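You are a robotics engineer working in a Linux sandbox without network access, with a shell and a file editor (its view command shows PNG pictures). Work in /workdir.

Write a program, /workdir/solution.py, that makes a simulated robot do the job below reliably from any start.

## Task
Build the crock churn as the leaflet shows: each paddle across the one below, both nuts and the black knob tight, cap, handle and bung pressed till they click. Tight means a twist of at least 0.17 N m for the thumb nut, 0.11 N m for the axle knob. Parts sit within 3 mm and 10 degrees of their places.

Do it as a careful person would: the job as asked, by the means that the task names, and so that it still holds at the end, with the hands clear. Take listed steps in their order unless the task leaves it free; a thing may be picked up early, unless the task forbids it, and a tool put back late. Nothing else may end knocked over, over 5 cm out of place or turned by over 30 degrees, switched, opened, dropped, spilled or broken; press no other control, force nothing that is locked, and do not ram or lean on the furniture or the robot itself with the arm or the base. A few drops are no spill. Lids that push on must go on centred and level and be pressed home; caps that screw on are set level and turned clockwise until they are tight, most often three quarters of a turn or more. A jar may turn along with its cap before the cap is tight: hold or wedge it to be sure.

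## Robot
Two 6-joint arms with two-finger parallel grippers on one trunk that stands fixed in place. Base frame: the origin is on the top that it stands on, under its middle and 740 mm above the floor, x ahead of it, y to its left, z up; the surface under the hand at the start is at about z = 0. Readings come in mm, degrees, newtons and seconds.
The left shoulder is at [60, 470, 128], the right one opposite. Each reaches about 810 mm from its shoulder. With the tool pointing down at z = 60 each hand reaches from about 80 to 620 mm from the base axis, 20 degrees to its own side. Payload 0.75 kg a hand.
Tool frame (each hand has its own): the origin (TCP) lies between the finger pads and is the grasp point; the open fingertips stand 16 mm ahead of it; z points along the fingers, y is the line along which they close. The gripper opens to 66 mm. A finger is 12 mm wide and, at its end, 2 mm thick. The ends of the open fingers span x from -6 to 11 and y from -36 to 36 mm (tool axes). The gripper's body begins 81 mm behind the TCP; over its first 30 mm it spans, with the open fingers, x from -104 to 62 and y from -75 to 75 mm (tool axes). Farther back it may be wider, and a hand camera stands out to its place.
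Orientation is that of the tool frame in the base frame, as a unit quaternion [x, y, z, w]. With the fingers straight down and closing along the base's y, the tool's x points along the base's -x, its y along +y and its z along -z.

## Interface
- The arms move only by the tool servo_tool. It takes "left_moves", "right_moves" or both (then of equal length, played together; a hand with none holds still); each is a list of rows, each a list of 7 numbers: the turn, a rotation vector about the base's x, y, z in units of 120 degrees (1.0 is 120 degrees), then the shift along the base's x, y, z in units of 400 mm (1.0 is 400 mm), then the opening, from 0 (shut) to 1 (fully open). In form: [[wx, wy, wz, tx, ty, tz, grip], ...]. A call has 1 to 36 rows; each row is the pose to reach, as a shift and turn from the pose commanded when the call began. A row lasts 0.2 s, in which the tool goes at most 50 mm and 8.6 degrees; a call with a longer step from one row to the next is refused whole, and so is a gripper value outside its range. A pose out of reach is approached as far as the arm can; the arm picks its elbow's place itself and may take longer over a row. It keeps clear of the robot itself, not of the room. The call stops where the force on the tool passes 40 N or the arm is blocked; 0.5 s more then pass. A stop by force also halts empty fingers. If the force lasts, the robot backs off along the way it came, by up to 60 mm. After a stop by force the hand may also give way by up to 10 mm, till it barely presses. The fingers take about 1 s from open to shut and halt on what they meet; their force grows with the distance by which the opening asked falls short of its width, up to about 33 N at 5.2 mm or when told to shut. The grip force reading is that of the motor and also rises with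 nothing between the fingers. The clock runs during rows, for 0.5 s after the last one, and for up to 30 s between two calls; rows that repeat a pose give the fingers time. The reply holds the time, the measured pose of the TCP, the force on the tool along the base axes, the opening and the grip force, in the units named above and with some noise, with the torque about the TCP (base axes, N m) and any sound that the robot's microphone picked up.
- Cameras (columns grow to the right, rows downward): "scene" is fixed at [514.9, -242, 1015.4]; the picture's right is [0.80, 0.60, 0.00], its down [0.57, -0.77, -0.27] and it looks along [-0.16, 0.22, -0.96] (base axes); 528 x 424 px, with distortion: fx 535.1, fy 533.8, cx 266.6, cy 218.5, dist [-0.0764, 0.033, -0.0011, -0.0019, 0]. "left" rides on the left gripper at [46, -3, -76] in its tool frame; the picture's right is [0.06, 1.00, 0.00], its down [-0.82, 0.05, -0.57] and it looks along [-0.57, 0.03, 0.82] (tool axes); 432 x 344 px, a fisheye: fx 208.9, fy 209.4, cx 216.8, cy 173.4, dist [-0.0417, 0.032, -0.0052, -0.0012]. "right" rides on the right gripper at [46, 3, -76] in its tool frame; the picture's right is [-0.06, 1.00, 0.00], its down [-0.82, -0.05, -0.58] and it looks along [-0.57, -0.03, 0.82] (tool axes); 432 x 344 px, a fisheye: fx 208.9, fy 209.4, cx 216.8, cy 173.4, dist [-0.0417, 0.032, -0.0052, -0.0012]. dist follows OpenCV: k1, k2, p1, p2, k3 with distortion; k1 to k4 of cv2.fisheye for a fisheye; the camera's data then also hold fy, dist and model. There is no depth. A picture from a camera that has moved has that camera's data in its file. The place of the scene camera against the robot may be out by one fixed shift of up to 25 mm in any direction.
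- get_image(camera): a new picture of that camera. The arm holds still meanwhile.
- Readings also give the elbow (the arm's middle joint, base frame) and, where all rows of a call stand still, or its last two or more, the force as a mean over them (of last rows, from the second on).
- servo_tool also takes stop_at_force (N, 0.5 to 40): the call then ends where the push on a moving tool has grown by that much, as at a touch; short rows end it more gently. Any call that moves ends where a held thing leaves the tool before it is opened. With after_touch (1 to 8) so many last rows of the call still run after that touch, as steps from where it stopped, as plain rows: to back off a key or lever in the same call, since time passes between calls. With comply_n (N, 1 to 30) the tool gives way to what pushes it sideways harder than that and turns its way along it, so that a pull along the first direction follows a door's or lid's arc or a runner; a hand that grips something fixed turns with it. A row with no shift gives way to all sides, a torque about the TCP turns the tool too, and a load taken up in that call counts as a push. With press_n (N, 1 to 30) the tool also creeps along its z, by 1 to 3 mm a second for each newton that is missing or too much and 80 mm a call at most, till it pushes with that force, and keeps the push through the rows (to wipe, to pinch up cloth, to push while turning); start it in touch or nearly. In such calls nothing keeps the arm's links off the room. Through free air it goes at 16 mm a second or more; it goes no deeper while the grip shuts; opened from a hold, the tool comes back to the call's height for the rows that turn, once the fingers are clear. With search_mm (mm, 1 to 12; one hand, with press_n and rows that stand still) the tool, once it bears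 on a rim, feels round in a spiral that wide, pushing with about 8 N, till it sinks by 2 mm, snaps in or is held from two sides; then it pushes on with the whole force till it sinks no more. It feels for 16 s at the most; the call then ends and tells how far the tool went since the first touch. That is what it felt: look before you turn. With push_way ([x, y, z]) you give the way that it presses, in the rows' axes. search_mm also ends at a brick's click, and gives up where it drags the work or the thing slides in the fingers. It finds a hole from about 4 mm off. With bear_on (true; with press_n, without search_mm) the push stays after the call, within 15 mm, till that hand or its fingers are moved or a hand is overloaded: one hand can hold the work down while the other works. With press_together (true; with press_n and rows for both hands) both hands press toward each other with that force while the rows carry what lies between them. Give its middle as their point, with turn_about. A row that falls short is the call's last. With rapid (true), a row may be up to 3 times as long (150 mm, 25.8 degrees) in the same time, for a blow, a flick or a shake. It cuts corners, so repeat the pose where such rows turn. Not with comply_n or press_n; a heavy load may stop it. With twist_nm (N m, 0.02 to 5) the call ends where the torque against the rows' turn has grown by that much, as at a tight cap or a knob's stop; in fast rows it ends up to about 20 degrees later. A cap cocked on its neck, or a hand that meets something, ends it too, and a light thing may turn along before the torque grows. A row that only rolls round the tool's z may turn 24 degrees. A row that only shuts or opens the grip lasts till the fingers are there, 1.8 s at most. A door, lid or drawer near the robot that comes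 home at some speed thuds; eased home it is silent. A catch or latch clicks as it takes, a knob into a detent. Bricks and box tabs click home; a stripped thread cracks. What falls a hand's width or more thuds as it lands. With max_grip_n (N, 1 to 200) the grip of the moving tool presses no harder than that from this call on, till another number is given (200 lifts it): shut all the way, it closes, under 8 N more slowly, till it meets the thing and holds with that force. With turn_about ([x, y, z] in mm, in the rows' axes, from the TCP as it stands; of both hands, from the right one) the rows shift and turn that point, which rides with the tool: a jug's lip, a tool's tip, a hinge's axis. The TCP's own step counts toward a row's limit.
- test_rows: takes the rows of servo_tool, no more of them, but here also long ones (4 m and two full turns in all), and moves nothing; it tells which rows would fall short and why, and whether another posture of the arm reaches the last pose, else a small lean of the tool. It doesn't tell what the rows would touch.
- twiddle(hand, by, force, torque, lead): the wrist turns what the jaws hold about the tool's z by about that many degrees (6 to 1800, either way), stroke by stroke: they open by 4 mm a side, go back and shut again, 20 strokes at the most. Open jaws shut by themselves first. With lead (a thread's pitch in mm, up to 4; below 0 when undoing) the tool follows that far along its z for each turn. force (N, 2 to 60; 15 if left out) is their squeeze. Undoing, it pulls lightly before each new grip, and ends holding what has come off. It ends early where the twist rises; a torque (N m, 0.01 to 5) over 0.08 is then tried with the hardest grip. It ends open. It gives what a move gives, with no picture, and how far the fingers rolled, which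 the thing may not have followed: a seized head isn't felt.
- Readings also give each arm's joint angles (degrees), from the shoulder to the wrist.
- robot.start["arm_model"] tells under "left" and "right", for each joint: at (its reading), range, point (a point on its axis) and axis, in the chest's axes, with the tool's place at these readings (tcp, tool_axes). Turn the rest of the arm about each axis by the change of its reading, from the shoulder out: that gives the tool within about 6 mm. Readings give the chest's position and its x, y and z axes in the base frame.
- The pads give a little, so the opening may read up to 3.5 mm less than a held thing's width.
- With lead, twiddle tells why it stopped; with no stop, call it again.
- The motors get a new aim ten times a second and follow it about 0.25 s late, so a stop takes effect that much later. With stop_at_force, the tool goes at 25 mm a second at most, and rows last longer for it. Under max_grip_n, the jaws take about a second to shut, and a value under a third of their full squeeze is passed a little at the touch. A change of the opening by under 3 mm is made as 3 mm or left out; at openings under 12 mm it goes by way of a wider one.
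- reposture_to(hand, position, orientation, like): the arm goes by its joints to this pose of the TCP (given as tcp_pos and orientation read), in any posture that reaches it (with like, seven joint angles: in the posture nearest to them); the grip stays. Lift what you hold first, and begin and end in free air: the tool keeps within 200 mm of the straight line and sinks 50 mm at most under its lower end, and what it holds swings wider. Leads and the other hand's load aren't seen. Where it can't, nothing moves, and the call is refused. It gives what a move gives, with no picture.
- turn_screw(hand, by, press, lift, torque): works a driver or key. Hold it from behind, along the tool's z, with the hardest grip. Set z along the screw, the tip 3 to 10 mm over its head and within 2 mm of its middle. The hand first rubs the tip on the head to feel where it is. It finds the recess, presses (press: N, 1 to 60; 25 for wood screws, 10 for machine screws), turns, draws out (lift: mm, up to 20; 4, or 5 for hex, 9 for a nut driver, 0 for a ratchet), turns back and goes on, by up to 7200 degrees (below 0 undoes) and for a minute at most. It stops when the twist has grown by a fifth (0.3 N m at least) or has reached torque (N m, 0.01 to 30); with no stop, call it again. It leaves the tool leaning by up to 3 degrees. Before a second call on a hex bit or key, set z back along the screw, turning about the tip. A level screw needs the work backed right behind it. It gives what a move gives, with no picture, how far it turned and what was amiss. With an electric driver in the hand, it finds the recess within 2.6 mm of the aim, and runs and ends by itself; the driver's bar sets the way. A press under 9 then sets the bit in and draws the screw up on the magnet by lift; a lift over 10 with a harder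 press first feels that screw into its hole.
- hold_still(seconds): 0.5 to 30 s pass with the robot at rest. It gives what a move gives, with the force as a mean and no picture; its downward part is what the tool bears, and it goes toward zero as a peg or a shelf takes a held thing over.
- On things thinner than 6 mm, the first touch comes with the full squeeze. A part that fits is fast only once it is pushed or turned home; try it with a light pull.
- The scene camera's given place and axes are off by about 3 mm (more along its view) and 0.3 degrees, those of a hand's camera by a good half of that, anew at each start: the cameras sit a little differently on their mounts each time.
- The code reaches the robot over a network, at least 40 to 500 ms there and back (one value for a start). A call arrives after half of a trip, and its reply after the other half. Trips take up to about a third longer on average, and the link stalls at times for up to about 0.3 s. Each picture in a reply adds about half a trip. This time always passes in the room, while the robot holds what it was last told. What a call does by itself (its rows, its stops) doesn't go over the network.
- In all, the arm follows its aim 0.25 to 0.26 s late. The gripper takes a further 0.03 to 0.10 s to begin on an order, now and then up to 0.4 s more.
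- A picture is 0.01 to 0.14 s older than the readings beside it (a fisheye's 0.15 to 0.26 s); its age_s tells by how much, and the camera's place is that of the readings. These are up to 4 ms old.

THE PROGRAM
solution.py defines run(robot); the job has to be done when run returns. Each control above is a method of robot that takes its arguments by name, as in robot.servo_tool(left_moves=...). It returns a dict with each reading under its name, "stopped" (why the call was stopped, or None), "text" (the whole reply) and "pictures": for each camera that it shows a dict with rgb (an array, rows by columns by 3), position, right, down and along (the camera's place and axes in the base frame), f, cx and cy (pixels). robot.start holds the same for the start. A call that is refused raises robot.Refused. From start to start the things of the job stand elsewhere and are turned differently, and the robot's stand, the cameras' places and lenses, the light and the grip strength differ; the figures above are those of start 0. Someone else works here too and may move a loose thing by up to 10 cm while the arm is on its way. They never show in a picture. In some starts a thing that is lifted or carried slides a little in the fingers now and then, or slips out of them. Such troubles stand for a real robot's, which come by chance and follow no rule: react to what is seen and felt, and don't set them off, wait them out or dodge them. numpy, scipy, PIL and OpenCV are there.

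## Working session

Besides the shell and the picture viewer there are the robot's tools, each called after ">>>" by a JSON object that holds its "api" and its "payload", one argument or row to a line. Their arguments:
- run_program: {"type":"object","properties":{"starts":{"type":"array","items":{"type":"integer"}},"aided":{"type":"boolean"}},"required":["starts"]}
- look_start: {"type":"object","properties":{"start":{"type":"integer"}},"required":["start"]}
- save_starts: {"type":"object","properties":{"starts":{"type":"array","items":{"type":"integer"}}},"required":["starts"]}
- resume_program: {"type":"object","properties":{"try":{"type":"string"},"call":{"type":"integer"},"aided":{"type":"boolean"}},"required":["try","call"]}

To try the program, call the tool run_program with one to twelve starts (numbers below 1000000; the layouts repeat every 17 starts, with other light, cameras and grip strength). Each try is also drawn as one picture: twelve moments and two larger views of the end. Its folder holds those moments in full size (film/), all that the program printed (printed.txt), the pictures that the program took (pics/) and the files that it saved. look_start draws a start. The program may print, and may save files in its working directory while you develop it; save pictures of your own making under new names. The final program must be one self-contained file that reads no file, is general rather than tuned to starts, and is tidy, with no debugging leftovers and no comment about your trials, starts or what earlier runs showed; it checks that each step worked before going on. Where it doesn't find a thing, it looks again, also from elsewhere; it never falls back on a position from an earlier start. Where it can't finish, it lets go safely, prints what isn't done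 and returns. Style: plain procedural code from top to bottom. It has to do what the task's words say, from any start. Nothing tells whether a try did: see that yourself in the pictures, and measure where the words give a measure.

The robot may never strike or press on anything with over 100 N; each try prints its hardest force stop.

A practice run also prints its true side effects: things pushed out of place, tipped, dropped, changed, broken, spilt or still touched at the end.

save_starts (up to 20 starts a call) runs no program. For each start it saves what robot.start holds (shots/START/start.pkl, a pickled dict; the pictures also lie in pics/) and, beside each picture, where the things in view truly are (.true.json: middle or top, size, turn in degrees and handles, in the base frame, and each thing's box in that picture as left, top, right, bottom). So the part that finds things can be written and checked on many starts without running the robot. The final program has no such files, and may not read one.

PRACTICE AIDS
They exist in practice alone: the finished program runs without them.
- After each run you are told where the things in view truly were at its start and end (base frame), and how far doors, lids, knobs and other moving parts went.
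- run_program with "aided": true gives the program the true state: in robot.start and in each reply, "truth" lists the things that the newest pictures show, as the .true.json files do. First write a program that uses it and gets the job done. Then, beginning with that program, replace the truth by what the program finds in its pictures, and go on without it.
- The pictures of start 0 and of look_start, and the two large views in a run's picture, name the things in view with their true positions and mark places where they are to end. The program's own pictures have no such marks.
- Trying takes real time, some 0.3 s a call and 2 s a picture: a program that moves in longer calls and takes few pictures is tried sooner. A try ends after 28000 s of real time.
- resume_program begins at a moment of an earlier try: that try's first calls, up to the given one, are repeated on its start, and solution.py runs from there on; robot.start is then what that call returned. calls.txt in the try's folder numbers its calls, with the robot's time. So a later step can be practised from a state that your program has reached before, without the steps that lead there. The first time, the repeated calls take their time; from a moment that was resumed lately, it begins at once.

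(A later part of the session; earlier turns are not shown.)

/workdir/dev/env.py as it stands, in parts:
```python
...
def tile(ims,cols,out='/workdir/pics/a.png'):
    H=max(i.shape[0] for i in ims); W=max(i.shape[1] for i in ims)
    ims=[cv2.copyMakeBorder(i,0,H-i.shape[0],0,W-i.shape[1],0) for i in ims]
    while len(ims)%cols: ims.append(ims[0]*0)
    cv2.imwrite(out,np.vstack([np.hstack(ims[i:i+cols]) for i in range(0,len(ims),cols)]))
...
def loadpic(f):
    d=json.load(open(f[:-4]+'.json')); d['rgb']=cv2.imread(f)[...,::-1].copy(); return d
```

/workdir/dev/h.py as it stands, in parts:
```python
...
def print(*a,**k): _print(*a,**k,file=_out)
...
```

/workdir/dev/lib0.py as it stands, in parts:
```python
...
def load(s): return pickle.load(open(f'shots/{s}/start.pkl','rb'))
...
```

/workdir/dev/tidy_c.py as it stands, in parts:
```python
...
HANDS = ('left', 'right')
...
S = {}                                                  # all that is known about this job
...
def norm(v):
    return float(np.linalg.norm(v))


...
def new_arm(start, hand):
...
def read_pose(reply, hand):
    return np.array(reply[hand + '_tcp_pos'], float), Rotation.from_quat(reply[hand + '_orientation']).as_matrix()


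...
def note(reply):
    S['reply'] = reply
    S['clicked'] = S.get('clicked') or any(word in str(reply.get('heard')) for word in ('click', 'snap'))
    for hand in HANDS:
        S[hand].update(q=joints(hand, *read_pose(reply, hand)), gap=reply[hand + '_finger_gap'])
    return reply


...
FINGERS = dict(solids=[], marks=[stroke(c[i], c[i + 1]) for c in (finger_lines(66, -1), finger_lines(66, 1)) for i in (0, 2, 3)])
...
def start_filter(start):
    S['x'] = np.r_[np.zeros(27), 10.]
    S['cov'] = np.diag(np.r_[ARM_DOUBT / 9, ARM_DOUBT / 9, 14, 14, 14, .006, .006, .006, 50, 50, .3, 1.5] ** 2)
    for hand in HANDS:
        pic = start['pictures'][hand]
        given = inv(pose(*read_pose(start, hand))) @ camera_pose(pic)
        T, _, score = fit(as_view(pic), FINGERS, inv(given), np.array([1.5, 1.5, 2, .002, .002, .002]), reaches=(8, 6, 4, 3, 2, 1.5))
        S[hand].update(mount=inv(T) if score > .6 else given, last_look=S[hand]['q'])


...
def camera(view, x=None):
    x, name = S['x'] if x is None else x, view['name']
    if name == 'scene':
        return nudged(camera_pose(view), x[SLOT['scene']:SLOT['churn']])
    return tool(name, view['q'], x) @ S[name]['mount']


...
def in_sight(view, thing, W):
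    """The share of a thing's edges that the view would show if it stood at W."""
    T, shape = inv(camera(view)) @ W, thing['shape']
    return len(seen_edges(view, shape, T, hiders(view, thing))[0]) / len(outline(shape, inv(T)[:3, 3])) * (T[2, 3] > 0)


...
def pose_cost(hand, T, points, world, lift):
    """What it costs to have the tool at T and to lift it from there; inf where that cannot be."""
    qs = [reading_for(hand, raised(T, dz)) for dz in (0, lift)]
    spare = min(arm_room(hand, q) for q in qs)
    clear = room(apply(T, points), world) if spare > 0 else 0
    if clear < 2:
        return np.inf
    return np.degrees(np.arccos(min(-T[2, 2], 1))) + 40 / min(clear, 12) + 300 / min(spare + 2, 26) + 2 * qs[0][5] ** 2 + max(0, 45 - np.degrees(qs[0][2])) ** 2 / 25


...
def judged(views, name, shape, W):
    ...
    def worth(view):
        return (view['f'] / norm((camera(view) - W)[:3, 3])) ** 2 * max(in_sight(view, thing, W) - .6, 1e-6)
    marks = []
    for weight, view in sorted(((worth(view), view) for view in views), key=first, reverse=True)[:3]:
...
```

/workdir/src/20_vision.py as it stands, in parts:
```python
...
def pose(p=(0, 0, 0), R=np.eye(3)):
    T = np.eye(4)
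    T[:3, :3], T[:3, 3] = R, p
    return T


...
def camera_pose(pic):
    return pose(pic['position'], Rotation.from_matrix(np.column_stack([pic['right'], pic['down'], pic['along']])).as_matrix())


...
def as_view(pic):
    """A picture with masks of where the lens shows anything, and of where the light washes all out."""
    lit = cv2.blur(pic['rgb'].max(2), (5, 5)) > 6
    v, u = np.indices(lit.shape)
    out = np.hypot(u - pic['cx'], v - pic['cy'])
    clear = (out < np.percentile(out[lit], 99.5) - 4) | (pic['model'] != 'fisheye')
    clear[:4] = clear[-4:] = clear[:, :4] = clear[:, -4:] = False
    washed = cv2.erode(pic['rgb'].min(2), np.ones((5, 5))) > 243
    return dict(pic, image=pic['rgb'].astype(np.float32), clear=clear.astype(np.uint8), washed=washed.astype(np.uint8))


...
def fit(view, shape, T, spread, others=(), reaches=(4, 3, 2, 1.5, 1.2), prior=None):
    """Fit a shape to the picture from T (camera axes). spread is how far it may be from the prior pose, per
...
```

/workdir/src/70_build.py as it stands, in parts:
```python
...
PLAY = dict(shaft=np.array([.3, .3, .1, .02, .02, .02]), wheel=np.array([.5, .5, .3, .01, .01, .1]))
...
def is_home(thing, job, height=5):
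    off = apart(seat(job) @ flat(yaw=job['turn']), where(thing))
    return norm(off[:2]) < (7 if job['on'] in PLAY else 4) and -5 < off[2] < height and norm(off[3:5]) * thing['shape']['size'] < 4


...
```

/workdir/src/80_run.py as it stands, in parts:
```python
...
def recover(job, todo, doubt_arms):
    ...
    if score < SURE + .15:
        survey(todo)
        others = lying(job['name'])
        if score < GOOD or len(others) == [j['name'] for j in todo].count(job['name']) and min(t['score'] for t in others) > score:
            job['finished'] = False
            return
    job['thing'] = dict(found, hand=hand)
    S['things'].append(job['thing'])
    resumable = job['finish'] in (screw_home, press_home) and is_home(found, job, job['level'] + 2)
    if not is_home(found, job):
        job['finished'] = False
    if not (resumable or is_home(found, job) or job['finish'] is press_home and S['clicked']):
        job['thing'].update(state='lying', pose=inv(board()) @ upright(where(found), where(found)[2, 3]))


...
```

```bash
cd /workdir && ls runs/045_start272/pics && cat runs/045_start272/printed.txt && cat dev/env.py && cat src/50_plan.py | head -245
```

```text
000_left.json
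000_left.png
000_right.json
000_right.png
000_scene.json
000_scene.png
009_scene.json
009_scene.png
013_right.json
013_right.png
020_left.json
020_left.png
022_left.json
022_left.png
025_left.json
025_left.png
Stopped: the churn cannot be made out from the left hand.
Not done: shaft, paddle, paddle, paddle, paddle, plate, nut, nut, pinion, cap, wheel, knob, handle, bung.
import pickle,glob,sys,json,time
for _f in sorted(glob.glob('/workdir/src/*.py')): exec(compile(open(_f).read(),_f,'exec'))
np.set_printoptions(suppress=True,precision=2,linewidth=200)
def loadrun(run):
    L=pickle.load(open(f'/workdir/runs/{run}/log.pkl','rb')); out=[]; last=None
    for i,(n,k,o) in enumerate(L):
        if 'left_tcp_pos' in o: last=o
        if n=='get_image':
            v=as_view(o['pictures'][k['camera']]); v.update(hand=k['camera'],reply=last,truth=o.get('truth'),call=i); out.append(v)
    return L,out
def zoom(rgb,box,sc):
    x0,y0,x1,y1=box
    return cv2.resize(rgb[y0:y1,x0:x1],None,fx=sc,fy=sc,interpolation=cv2.INTER_CUBIC)[...,::-1].copy()
def overlay(v,items,size=440,half=None,label=''):
    uvs=[seen_edges(v,it[0],it[1],it[2] if len(it)>2 else ())[1] for it in items]; uv=np.vstack(uvs)
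    if len(uv)==0: uv=np.array([[216.,172]])
    c=(uv.min(0)+uv.max(0))/2; H,W=v['rgb'].shape[:2]; h=int(half or min(np.ptp(uv,axis=0).max()/2+10,H/2))
    x0=int(np.clip(c[0]-h,0,W-2*h)); y0=int(np.clip(c[1]-h,0,H-2*h)); sc=size/(2*h)
    im=zoom(v['rgb'],(x0,y0,x0+2*h,y0+2*h),sc)
    for u,col in zip(uvs,[(0,255,0),(255,0,255),(255,255,0),(0,0,255)]*9):
        for a,b in u: cv2.circle(im,(int(round((a-x0+.5)*sc-.5)),int(round((b-y0+.5)*sc-.5))),1,col,-1)
    cv2.putText(im,label,(3,14),0,.5,(0,255,255),1)
    return im
def tile(ims,cols,out='/workdir/pics/a.png'):
    H=max(i.shape[0] for i in ims); W=max(i.shape[1] for i in ims)
    ims=[cv2.copyMakeBorder(i,0,H-i.shape[0],0,W-i.shape[1],0) for i in ims]
    while len(ims)%cols: ims.append(ims[0]*0)
    cv2.imwrite(out,np.vstack([np.hstack(ims[i:i+cols]) for i in range(0,len(ims),cols)]))
def tr(truth,name): return [t for t in truth if name in t['name']]
def tpose(t): return flat(t['centre'][0],t['centre'][1],t['foot_top_z'][0],np.radians(t['yaw']))
def bundle(make,par,free,items,reaches=(2.5,2,1.5,1.2,1.2),verbose=True):
    """items: [view,T,spread,prior]; fits dims and poses"""
    global shaded
    par=dict(par); par0=dict(par); real=shaded
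    for reach in reaches:
        A=np.eye(len(free))*.3; b=np.array([par0[k]-par[k] for k in free])*.3; keep=[]
        for it in items:
            v,T,spread,prior=it
            eye=inv(T)[:3,3]; rec=[]
            def sh(s,P,e): rec.append(real(s,P,e)); return rec[-1]
            shaded=sh; E=outline(make(par),eye); shaded=lambda s,P,e: rec[0]
            uv=pixels(v,apply(T,E[:,:3])); al=pixels(v,apply(T,E[:,:3]+.1*E[:,3:]))-uv; n=al[:,::-1]*(1,-1)/(np.linalg.norm(al,axis=1)[:,None]+1e-12)
            Jp=np.column_stack([((pixels(v,apply(T,outline(make({**par,k:par[k]+1e-6}),eye)[:,:3]))-uv)*n).sum(1)/1e-6 for k in free])
            shaded=real
            J=np.column_stack([((pixels(v,apply(nudged(T,d),E[:,:3]))-uv)*n).sum(1)/1e-3 for d in np.eye(6)*1e-3])
            ok=sample(v['clear'],uv,cv2.INTER_NEAREST)>0
            off,st=nearest_edges(v,uv,n,reach); w=ok*np.clip((st-5)/25,0,1)/(1+(off/(.3*reach))**2)/.25
            K=np.diag(1/np.square(spread)); H=J.T@(J*w[:,None])+K; g=J.T@(w*off)+K@apart(T,prior); X=J.T@(Jp*w[:,None])
            A+=Jp.T@(Jp*w[:,None])-X.T@np.linalg.solve(H,X); b+=Jp.T@(w*off)-X.T@np.linalg.solve(H,g); keep.append((H,g,X))
        d=np.linalg.solve(A,b)
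        for k,x in zip(free,d): par[k]+=x
        for it,(H,g,X) in zip(items,keep): it[1]=nudged(it[1],np.linalg.solve(H,g-X@d))
    if verbose: print(' '.join('%s=%.2f(%.2f)'%(k,par[k],s) for k,s in zip(free,np.sqrt(np.diag(inv(A))))))
    return par
def loadfits(run):
    L=pickle.load(open(f'/workdir/runs/{run}/log.pkl','rb')); F=pickle.load(open(f'/workdir/runs/{run}/fits.pkl','rb')); out=[]; views={}
    for f in F:
        if not f['name'] or not f['cam']: continue
        c=f['call']
        while f['cam'] not in L[c][2].get('pictures',{}): c-=1
        if c not in views:
            v=as_view(L[c][2]['pictures'][f['cam']]); v['clear']=np.unpackbits(f['clear'])[:v['clear'].size].reshape(v['clear'].shape); v['truth']=L[c][2].get('truth'); views[c]=v
        f['view']=views[c]; f['run']=run; f['others']=[(SHAPES[n],U) for n,U in f['others'] if n]; out.append(f)
    return L,out
def showfits(F,cols=5,size=380,half=None):
    tile([overlay(f['view'],[(SHAPES[f['name']],f['T'],f['others'])],size,half,'#%d %s %.2f'%(f['call'],f['name'],f['score'])) for f in F],cols)
def tcrop(L,c,name,size=330,mm=30,k=0):
    o=L[c][2]; cam=list(o['pictures'])[0]; pic=o['pictures'][cam]; t=[t for t in o.get('truth',[]) if name in t['name']]
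    if len(t)<=k: return None
    X=apply(inv(camera_pose(pic)),t[k]['centre']); cx,cy=pixels(pic,X).round().astype(int); h=int(mm*pic['f']/norm(X))+8
    rgb=cv2.copyMakeBorder(pic['rgb'],200,200,200,200,0); x0,y0=cx-h+200,cy-h+200
    im=zoom(rgb,(x0,y0,x0+2*h,y0+2*h),size/(2*h)); cv2.putText(im,str(c),(3,14),0,.5,(0,255,255),1); return im
def checkpoints(run):
    """(state, last view) after each job"""
    import re,os
    L=pickle.load(open(f'/workdir/runs/{run}/log.pkl','rb'))
    for m in re.finditer(r'CHECKPOINT (\w+) call (\d+)',open(f'/workdir/runs/{run}/trace.txt').read()):
        n=int(m[2]); r=L[n][2]; f='/workdir/ck/%.2f_%.1f_%.1f.pkl'%(r['time_s'],r['left_tcp_pos'][0],r['right_tcp_pos'][0])
        S.clear(); S.update(pickle.load(open(f,'rb')))
        for t in S['things']: t['shape']=SHAPES[t['name']]
        for j in S['todo']: j['finish']=globals()[j['finish']]
        o=L[n+1]; yield m[1],look(o[1]['camera'],o[2])
def loadpic(f):
    d=json.load(open(f[:-4]+'.json')); d['rgb']=cv2.imread(f)[...,::-1].copy(); return d


# ---------------------------------------------------------------- planning and moving

PINCH = np.array([2.5, 0, 10])                         # where the pads meet a thing, in the tool's axes
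TIP = np.array([3.7, 0, 16])                           # the middle of the shut fingertips
GRIPPER = np.array([(x, y, -81) for x in np.linspace(-104, 62, 9) for y in np.linspace(-1, 1, 7) * (75 if abs(x) < 30 else 42)]
                   + [(x, y, z) for x, z in ((40, -66), (64, -72)) for y in (-22, 0, 22)])


def hand_points(gap):
    """Points on the outside of fingers, gripper and camera, in the tool's axes."""
    cuts = np.array([(16, -1.5, 8.5, 2.5), (-20, -15, 16, 18), (-34, -21, 27, 36), (-55, -29, 27, 42)])
    cuts = np.vstack([np.linspace(a, b, n, endpoint=False) for a, b, n in zip(cuts, cuts[1:], (8, 2, 2))] + [cuts[-1]])
    pts = [(x, s * (gap / 2 + y), z) for z, x0, x1, w in cuts for x in (x0, (x0 + x1) / 2, x1) for y in (1, w) for s in (-1, 1)]
    return np.vstack([pts, GRIPPER])


def bulk(shape):
    return shape.get('bulk') or shape['solids'] + shape.get('unseen', [])


def distance(solids, P):
    """How far each of the points P is from the solids."""
    out = []
    for s in solids:
        d = P[:, :2] - s['at']
        if 'r' in s:
            r = np.hypot(*d.T)
            side = np.maximum(r - s['r'], s['bore'] - r if s['bore'] else -99)
        else:
            e = np.abs(d) - s['half']
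            side = np.hypot(*np.maximum(e, 0).T) + np.minimum(e.max(1), 0)
        over = np.maximum(P[:, 2] - s['z'][1], s.get('under', -999) - P[:, 2])
        if 'slope' in s:
            over = np.maximum(over, (P[:, 2] - s['slope'] * (d[:, 1] + s['half'][1])) / np.hypot(1, s['slope']))
        out.append(np.hypot(np.maximum(side, 0), np.maximum(over, 0)) + np.minimum(np.maximum(side, over), 0))
    return np.min(out, 0)


def obstacles(but=None, near=None, below=999):
    """The solids of all that stands about, each blocking the space so far below it too; with near, only those round
    that pose that rise over it."""
    world = []
    for thing in S['things']:
        if thing['state'] in ('lying', 'built', 'fixed') and thing is not but:
            W, solids = where(thing), bulk(thing['shape'])
            if near is not None:
                close = norm((W - near)[:2, 3]) < 170 + thing['shape']['size']
                solids = [s for s in solids if close and W[2, 3] + s['z'][1] > near[2, 3] + 1]
            world += [([dict(s, under=s['z'][0] - below) for s in solids], inv(W))] if solids else []
    return world


def room(P, world):
    """The least distance from the points P to the obstacles."""
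    return min([distance(solids, apply(U, P)).min() for solids, U in world] + [99])


def body_points(thing):
    pts = []
    for s in bulk(thing['shape']):
        edge = ring(s['r'], s['z'][0], *s['at']) if 'r' in s else frame(*s['half'], s['z'][0], *s['at'])
        pts.append(edge[::4, :3])
    return np.vstack(pts)


def link_room(hand, q):
    """How far the links stay from the leaflet, beyond a margin of which the slack is given up."""
    q = q + flex(hand, q)
    elbow, wrist = chain(hand, q)[:2]
    shoulder, tilt = S[hand]['shoulder'], q[1] + .197
    knee = shoulder + 300 * np.array([np.cos(tilt) * np.cos(q[0]), np.cos(tilt) * np.sin(q[0]), np.sin(tilt)])
    side = 35 * np.array([-np.sin(q[0]), np.cos(q[0]), 0])
    P = np.vstack([np.linspace(shoulder, knee, 31)[10:] + i * side for i in (-1, 0, 1)] + [np.linspace(elbow, wrist, 16)])
    return distance(bulk(SHAPES['leaflet']), apply(inv(where(part('leaflet'))), P)).min() - 29 + S['slack']


def arm_room(hand, q):
    """How far the arm stays from the leaflet and the robot's post; below zero also where a joint would be near its end."""
    ends = np.degrees([q[1] - .2, q[2] - .2, q[4] - .2, 2.18 - q[4], 1.9 - abs(q[3]), 2.95 - abs(q[5])]).min()
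    if ends < 0:
        return ends
    return min(link_room(hand, q), np.hypot(*apply(pose(*chain(hand, q)[2:]), GRIPPER)[:, :2].T).min() - 36)


def guarded(hand, path):
    """The path, unless it would take the arm into the leaflet."""
    if min(link_room(hand, q) for q in path) < min(-2, link_room(hand, S[hand]['q']) - 2):
        raise Trouble('the %s arm cannot get there past the leaflet' % hand)
    return path


def can_reach(hand, T):
    return arm_room(hand, reading_for(hand, T)) > 0


def raised(T, dz):
    return flat(z=dz) @ T


def grasp(shape, jaws, lean):
    """A thing's pose in the tool's axes, with the jaws closing along jaws and the fingers leaning about that line."""
    drop = (16 - PINCH[2]) * np.cos(lean) + (8.5 - PINCH[0]) * abs(np.sin(lean))
    R = pointing(jaws - np.pi / 2, lean)
    return inv(pose(np.r_[shape.get('at', (0, 0)), shape['floor'] + 2 + drop] - R @ PINCH, R))


def go(hand, T, step=40, **how):
    return follow(hand, guarded(hand, line(hand, S[hand]['q'], reading_for(hand, T), step)), **how)


def heading(hand, P):
    return np.arctan2(*(P - S[hand]['shoulder'])[1::-1])


def pointing(toward, lean):
    """The tool's axes with the fingers down and leaning out that way, its camera on the near side."""
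    return about(2, toward) @ about(1, np.pi - lean)


def lifted_clear(hand, T, height=0, points=TIP[None]):
    """T raised till all the points are over the height; leaned and drawn in as far as the arm needs for that."""
    toward = np.r_[(T[:3, 3] - S[hand]['shoulder'])[:2], 0]
    toward /= norm(toward)
    for lean in np.radians([0, 6, 12, 18, 24, 30]):
        U = pose(T[:3, 3], turn(lean * np.cross(toward, UP)) @ T[:3, :3])
        U = raised(U, max(0, height - apply(U, points)[:, 2].min()))
        if can_reach(hand, U):
            break
    return U


def rise(hand, height, step=10):
    go(hand, lifted_clear(hand, raised(tool(hand), height)), step, learn=False)


def travel(hand, T, grip=None):
    """Take the hand to T over everything that stands in between."""
    arm, world, T = S[hand], obstacles(), lifted_clear(hand, T)
    points = hand_points(arm['gap'] if grip is None else max(arm['gap'], 66 * grip))
    if arm['held']:
        points = np.vstack([points, apply(arm['held']['pose'], body_points(arm['held']))])
    now = tool(hand)
    need = min(18, room(apply(now, points), world) - 2, room(apply(T, points), world) - 2)
    spare = min(16, arm_room(hand, arm['q']), arm_room(hand, reading_for(hand, T))) - 1
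    for height in range(0, 260, 20):
        q0, q1 = [reading_for(hand, lifted_clear(hand, U, height, points)) for U in (now, T)]
        across = arc(hand, q0, q1, 40)
        P = np.vstack([apply(tool(hand, q), points) for q in across])
        if (room(P, world) > max(need, min(18, height / 6)) and min(arm_room(hand, q) for q in across) > spare
                and P[:, 2].min() > min(board()[2, 3] + 15, apply(T, points)[:, 2].min() - 1)):
            break
    end = reading_for(hand, T)
    path = across if np.abs(q0 - arm['q']).max() < .01 else line(hand, arm['q'], q0, 30) + across
    if np.abs(end - q1).max() > .01:
        path = path + line(hand, q1, end, 25)
    if arm['lost']:
        if np.abs(q0 - arm['q']).max() > .01:
            follow(hand, line(hand, arm['q'], q0, 30))
        reposture(hand, arm['q'])
        return travel(hand, T, grip)
    if fell_short(follow(hand, guarded(hand, path), grip=grip)):
        raise Trouble('the %s arm was stopped on its way' % hand)
    if norm((tool(hand) - T)[:3, 3]) > 14:
        reposture(hand, end)


def resting(hand):
    """The readings at which a dip will leave the joints."""
    arm = S[hand]
    return arm['q'].copy() if arm['rest'] is None else arm['aim'] + arm['rest']


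def wrist_for(hand, T, point):
    """Readings that put a point of the tool where T has it, with azimuth and bend left as they stand."""
    q, free = resting(hand), [1, 3, 4, 5]

    def miss(q):
        U = tool(hand, q)
        return np.r_[apply(U, point) - apply(T, point), 50 * rotvec(U[:3, :3] @ T[:3, :3].T)[2]]
    for _ in range(3):
        J = np.column_stack([(miss(q + e) - miss(q)) / 1e-5 for e in np.eye(6)[free] * 1e-5])
        q[free] -= np.linalg.solve(J.T @ J + np.eye(4), J.T @ miss(q))
    return q


def lifted(hand, q, height):
    """q with the whole arm swung up about the shoulder by that height."""
    return q + np.eye(6)[1] * height / norm((chain(hand, q)[2] - S[hand]['shoulder'])[:2])


def dip(hand, T, point, height=0., step=3, free=True):
    """Swing the arm about its shoulder till a point of the tool is so high over its place in T. The other joints
    shake loose meanwhile and come to rest at steady offsets from their aims, so this is the finest move there is."""
    arm = S[hand]
    rest, goal, end = arm['rest'], wrist_for(hand, T, point), arm['q'].copy()
    end[1] = lifted(hand, goal, height)[1]
    reply = follow(hand, arc(hand, arm['q'], end, step), learn=free, shift=(goal - resting(hand)) * (0, 0, 0, 1, 1, 1))
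    if not arm['lost']:
        now = arm['q'] - arm['aim']
        arm['rest'] = rest if not free else now if rest is None else .4 * rest + .6 * now
    return reply


def settle(hand, T, point, height, step=10):
    """Stand so high over T that a dip ends there, with the last millimetres left to the wrist."""
    arm = S[hand]
    for _ in range(3):
        goal = lifted(hand, reading_for(hand, T), height + 8)
        if arm['rest'] is None:
            follow(hand, guarded(hand, line(hand, arm['q'], goal, step)))
        elif norm(apart(tool(hand, wrist_for(hand, T, point)), T)[3:]) > np.radians(1.2):
            back = lifted(hand, goal, 8) - (np.sign(goal[0] - arm['q'][0]) * .012, 0, .015, 0, 0, 0)
            follow(hand, [back] * 2 + arc(hand, back, goal, 6))
        else:
            return
        dip(hand, T, point, height)


def lower(hand, T):
    """Dip till the pads are at T, and again where the arm has stuck short of it."""
    for _ in range(3):
        dip(hand, T, PINCH, step=5)
        if (tool(hand) - T)[2, 3] < 1.8:
            return


def set_jaws(hand, gap, **how):
    send(hand, [S[hand]['aim']], [min(gap / 66, 1.)], **how)


def parking(hand):
    return pose(S[hand]['shoulder'] * (1, 1.05, 0) + (310, 0, 300), about(1, np.pi))


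def park(hand):
    if norm((tool(hand) - parking(hand))[:3, 3]) > 40:
        travel(hand, parking(hand))
```

```bash
cd /workdir && python -c "
exec(open('dev/env.py').read())
d='runs/045_start272/pics/'
ims=[cv2.imread(d+f) for f in ('000_left.png','000_right.png','013_right.png','020_left.png','022_left.png','025_left.png')]
tile(ims,3)
for f in ('000_left.png','020_left.png','022_left.png','025_left.png'):
    v=as_view(loadpic(d+f)); print(f,(v['washed']*v['clear']).sum()/v['clear'].sum())
"
```

```text
000_left.png 0.20788952284475695
020_left.png 0.18276039223569882
022_left.png 0.1913598641178837
025_left.png 0.14425870468868726
```

View /workdir/pics/a.png

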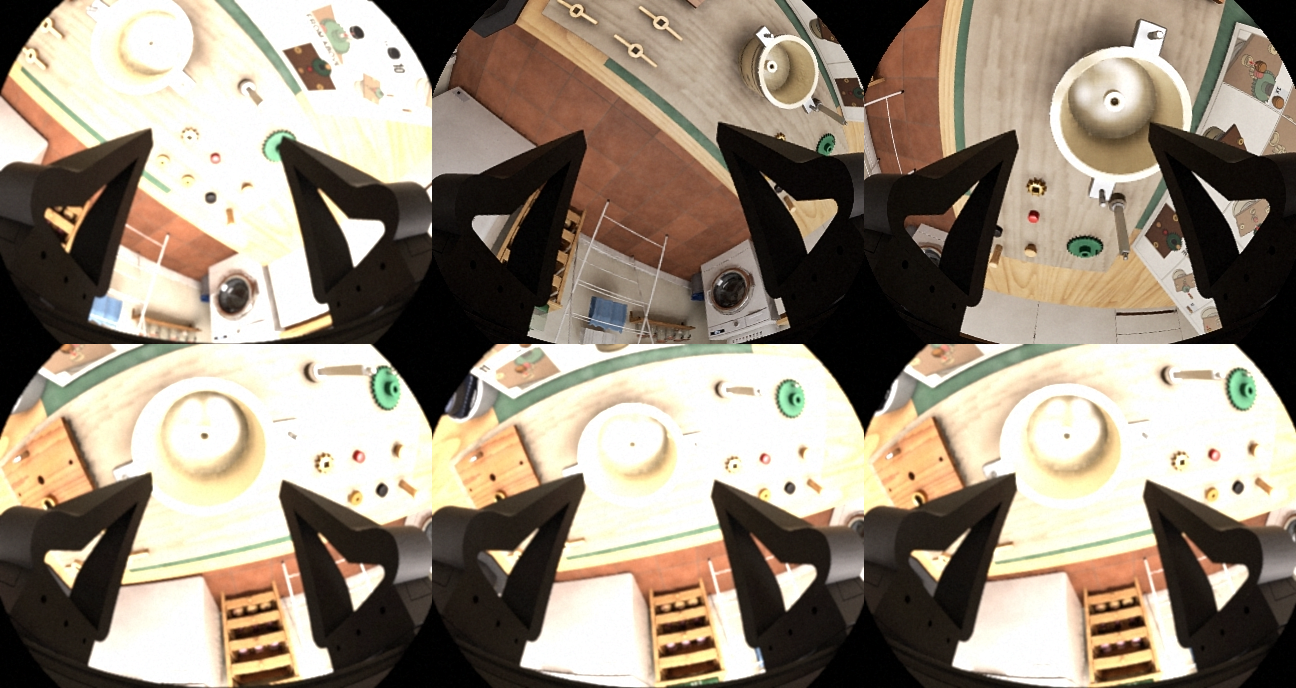

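```bash
cd /workdir && cat > /tmp/glare.py <<'E'
exec(open('dev/env.py').read())
import re,os
rows={}
for d in sorted(glob.glob('runs/*_start*')):
    s=int(d.split('start')[1])
    for h in HANDS:
        fs=sorted(glob.glob(d+'/pics/*_%s.png'%h),key=lambda f:int(os.path.basename(f).split('_')[0]))
        if len(fs)<3 or not fs[0].endswith('000_%s.png'%h): continue
        fs=fs[::max(1,len(fs)//10)]
        g=[]
        for f in fs:
            try: v=as_view(loadpic(f))
            except Exception as e: continue
            g.append(v['washed'][v['clear']>0].mean())
        if g and (len(g)>len(rows.get((s,h),(0,0,0,[]))[3])): rows[s,h]=(np.median(g),max(g),g[0],g,d)
R=sorted(rows.items(),key=lambda kv:-kv[1][0])
print(len(R))
for k,v in R[:22]: print(k,'med %.3f max %.3f first %.3f'%v[:3],v[4])
print(np.percentile([v[1] for k,v in R],[50,75,90,95]))
E
python /tmp/glare.py
```

```text
198
(272, 'left') med 0.187 max 0.208 first 0.208 runs/045_start272
(200, 'right') med 0.025 max 0.077 first 0.051 runs/029_start200
(15, 'right') med 0.006 max 0.020 first 0.008 runs/007_start15
(284, 'right') med 0.006 max 0.034 first 0.014 runs/045_start284
(204, 'right') med 0.005 max 0.023 first 0.005 runs/029_start204
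(14, 'right') med 0.004 max 0.011 first 0.005 runs/006_start14
(8, 'right') med 0.003 max 0.021 first 0.001 runs/007_start8
(225, 'right') med 0.002 max 0.010 first 0.010 runs/032_start225
(254, 'right') med 0.002 max 0.011 first 0.002 runs/036_start254
(200, 'left') med 0.001 max 0.015 first 0.000 runs/029_start200
(209, 'right') med 0.001 max 0.009 first 0.006 runs/029_start209
(217, 'left') med 0.000 max 0.004 first 0.001 runs/030_start217
(207, 'right') med 0.000 max 0.006 first 0.006 runs/029_start207
(213, 'left') med 0.000 max 0.026 first 0.001 runs/030_start213
(246, 'left') med 0.000 max 0.012 first 0.007 runs/034_start246
(30, 'left') med 0.000 max 0.003 first 0.000 runs/021_start30
(237, 'right') med 0.000 max 0.007 first 0.005 runs/034_start237
(233, 'right') med 0.000 max 0.008 first 0.002 runs/032_start233
(250, 'left') med 0.000 max 0.005 first 0.001 runs/036_start250
(264, 'left') med 0.000 max 0.006 first 0.000 runs/041_start264
(262, 'left') med 0.000 max 0.020 first 0.000 runs/041_start262
(203, 'right') med 0.000 max 0.005 first 0.000 runs/029_start203
[0.   0.01 0.01 0.02]
```

```bash
cd /workdir && cat > /tmp/e.py <<'E'
exec(open('/workdir/dev/ed.py').read())
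def rep(f,a,b):
    s=open('/workdir/src/'+f).read(); assert s.count(a)==1,(f,a,s.count(a)); open('/workdir/src/'+f,'w').write(s.replace(a,b))
rep('20_vision.py',"""    washed = cv2.erode(pic['rgb'].min(2), np.ones((5, 5))) > 243
    return dict(pic, image=pic['rgb'].astype(np.float32), clear=clear.astype(np.uint8), washed=washed.astype(np.uint8))""",
"""    washed = (cv2.erode(pic['rgb'].min(2), np.ones((5, 5))) > 243).astype(np.uint8)
    return dict(pic, image=pic['rgb'].astype(np.float32), clear=clear.astype(np.uint8), washed=washed, dazzled=washed.mean() > .08)""")
rep('40_world.py',"""        pic = start['pictures'][hand]
        given = inv(pose(*read_pose(start, hand))) @ camera_pose(pic)
        T, _, score = fit(as_view(pic), FINGERS,""","""        view = as_view(start['pictures'][hand])
        given = inv(pose(*read_pose(start, hand))) @ camera_pose(view)
        T, _, score = fit(view, FINGERS,""")
rep('40_world.py',"last_look=S[hand]['q'])","last_look=S[hand]['q'], dazzled=view['dazzled'])")
rep('60_grasp.py',"""    return np.degrees(np.arccos(min(-T[2, 2], 1))) + 40 / min(clear, 12) + 300 / min(spare + 2, 26) + 2 * qs[0][5] ** 2 + max(0, 45 - np.degrees(qs[0][2])) ** 2 / 25
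""","""    awkward = np.degrees(np.arccos(min(-T[2, 2], 1))) + 2 * qs[0][5] ** 2 + max(0, 45 - np.degrees(qs[0][2])) ** 2 / 25
    return awkward + 40 / min(clear, 12) + 300 / min(spare + 2, 26) + 40 * S[hand]['dazzled']
""")
rep('65_survey.py',"""        return (view['f'] / norm((camera(view) - W)[:3, 3])) ** 2 * max(in_sight(view, thing, W) - .6, 1e-6)
""","""        return (view['f'] / norm((camera(view) - W)[:3, 3])) ** 2 * max(in_sight(view, thing, W) - .6, 1e-6) / (1 + 19 * view['dazzled'])
""")
rep('70_build.py',"norm(off[:2]) < (7 if job['on'] in PLAY else 4) and","norm(off[:2]) < 7 and")
rep('80_run.py',"""    resumable = job['finish'] in (screw_home, press_home) and is_home(found, job, job['level'] + 2)
    if not is_home(found, job):
        job['finished'] = False
    if not (resumable or is_home(found, job) or job['finish'] is press_home and S['clicked']):
""","""    started = job['finish'] in (screw_home, press_home) and is_home(found, job, job['level'] + 2)
    latched = job['finish'] is press_home and S['clicked']
    if not is_home(found, job):
        job['finished'] = False
    if not (started or latched or is_home(found, job)):
""")
E
python /tmp/e.py && cat src/*.py > solution.py && cp solution.py dev/tidy_d.py && python -m py_compile solution.py && python - <<'E'
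exec(open('/workdir/dev/env.py').read())
import pickle
for f in sorted(glob.glob('/workdir/shots/*/start.pkl'))[:3]:
    st=pickle.load(open(f,'rb')); S.clear()
    for h in HANDS: new_arm(st,h)
    note(st); start_filter(st); print(f,[S[h]['dazzled'] for h in HANDS])
for n in ('left','right','scene'): print(n,as_view(loadpic('/workdir/runs/045_start272/pics/000_%s.png'%n))['washed'].mean())
g=[]
for f in glob.glob('/workdir/runs/*/pics/000_*.png'):
    g.append((as_view(loadpic(f))['washed'].mean(),f))
for x in sorted(g)[-8:]: print(x)
E
diff dev/tidy_c.py solution.py
```

```text
/workdir/shots/0/start.pkl [np.False_, np.False_]
/workdir/shots/1/start.pkl [np.False_, np.False_]
/workdir/shots/100/start.pkl [np.False_, np.False_]
left 0.19367059646856158
right 8.747846683893195e-05
scene 0.0
(np.float64(0.009144864341085272), '/workdir/runs/034_start246/pics/000_left.png')
(np.float64(0.009366925064599484), '/workdir/runs/032_start225/pics/000_right.png')
(np.float64(0.01402347114556417), '/workdir/runs/045_start284/pics/000_right.png')
(np.float64(0.014217945969125215), '/workdir/runs/034_start246/pics/000_scene.png')
(np.float64(0.02779713407661521), '/workdir/runs/041_start276/pics/000_scene.png')
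(np.float64(0.04974833118001722), '/workdir/runs/029_start200/pics/000_right.png')
(np.float64(0.04974833118001722), '/workdir/runs/030_start200/pics/000_right.png')
(np.float64(0.19367059646856158), '/workdir/runs/045_start272/pics/000_left.png')
266c266
<     """A picture with a mask of where the lens shows anything."""
---
>     """A picture with masks of where the lens shows anything, and of where the light washes all out."""
272c272,273
<     return dict(pic, image=pic['rgb'].astype(np.float32), clear=clear.astype(np.uint8))
---
>     washed = (cv2.erode(pic['rgb'].min(2), np.ones((5, 5))) > 243).astype(np.uint8)
>     return dict(pic, image=pic['rgb'].astype(np.float32), clear=clear.astype(np.uint8), washed=washed, dazzled=washed.mean() > .08)
383c384,385
<     axis of nudged. Gives the pose, what the picture tells about it, and the share of its edges that were met."""
---
>     axis of nudged. Gives the pose, what the picture tells about it, and the share of its edges that were met;
>     washed-out ones count in part."""
398a401
>     met = np.maximum(met, .4 * sample(view['washed'], uv, cv2.INTER_NEAREST))
554,557c557,560
<         pic = start['pictures'][hand]
<         given = inv(pose(*read_pose(start, hand))) @ camera_pose(pic)
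<         T, _, score = fit(as_view(pic), FINGERS, inv(given), np.array([1.5, 1.5, 2, .002, .002, .002]), reaches=(8, 6, 4, 3, 2, 1.5))
<         S[hand].update(mount=inv(T) if score > .6 else given, last_look=S[hand]['q'])
---
>         view = as_view(start['pictures'][hand])
>         given = inv(pose(*read_pose(start, hand))) @ camera_pose(view)
>         T, _, score = fit(view, FINGERS, inv(given), np.array([1.5, 1.5, 2, .002, .002, .002]), reaches=(8, 6, 4, 3, 2, 1.5))
>         S[hand].update(mount=inv(T) if score > .6 else given, last_look=S[hand]['q'], dazzled=view['dazzled'])
1000c1003,1004
<     return np.degrees(np.arccos(min(-T[2, 2], 1))) + 40 / min(clear, 12) + 300 / min(spare + 2, 26) + 2 * qs[0][5] ** 2 + max(0, 45 - np.degrees(qs[0][2])) ** 2 / 25
---
>     awkward = np.degrees(np.arccos(min(-T[2, 2], 1))) + 2 * qs[0][5] ** 2 + max(0, 45 - np.degrees(qs[0][2])) ** 2 / 25
>     return awkward + 40 / min(clear, 12) + 300 / min(spare + 2, 26) + 40 * S[hand]['dazzled']
1361c1365
<         return (view['f'] / norm((camera(view) - W)[:3, 3])) ** 2 * max(in_sight(view, thing, W) - .6, 1e-6)
---
>         return (view['f'] / norm((camera(view) - W)[:3, 3])) ** 2 * max(in_sight(view, thing, W) - .6, 1e-6) / (1 + 19 * view['dazzled'])
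1764c1768
<     return norm(off[:2]) < 4 and -5 < off[2] < height and norm(off[3:5]) * thing['shape']['size'] < 4
---
>     return norm(off[:2]) < 7 and -5 < off[2] < height and norm(off[3:5]) * thing['shape']['size'] < 4
1840c1844,1845
<     resumable = job['finish'] in (screw_home, press_home) and is_home(found, job, job['level'] + 2)
---
>     started = job['finish'] in (screw_home, press_home) and is_home(found, job, job['level'] + 2)
>     latched = job['finish'] is press_home and S['clicked']
1843c1848
<     if not (resumable or is_home(found, job)):
---
>     if not (started or latched or is_home(found, job)):
```

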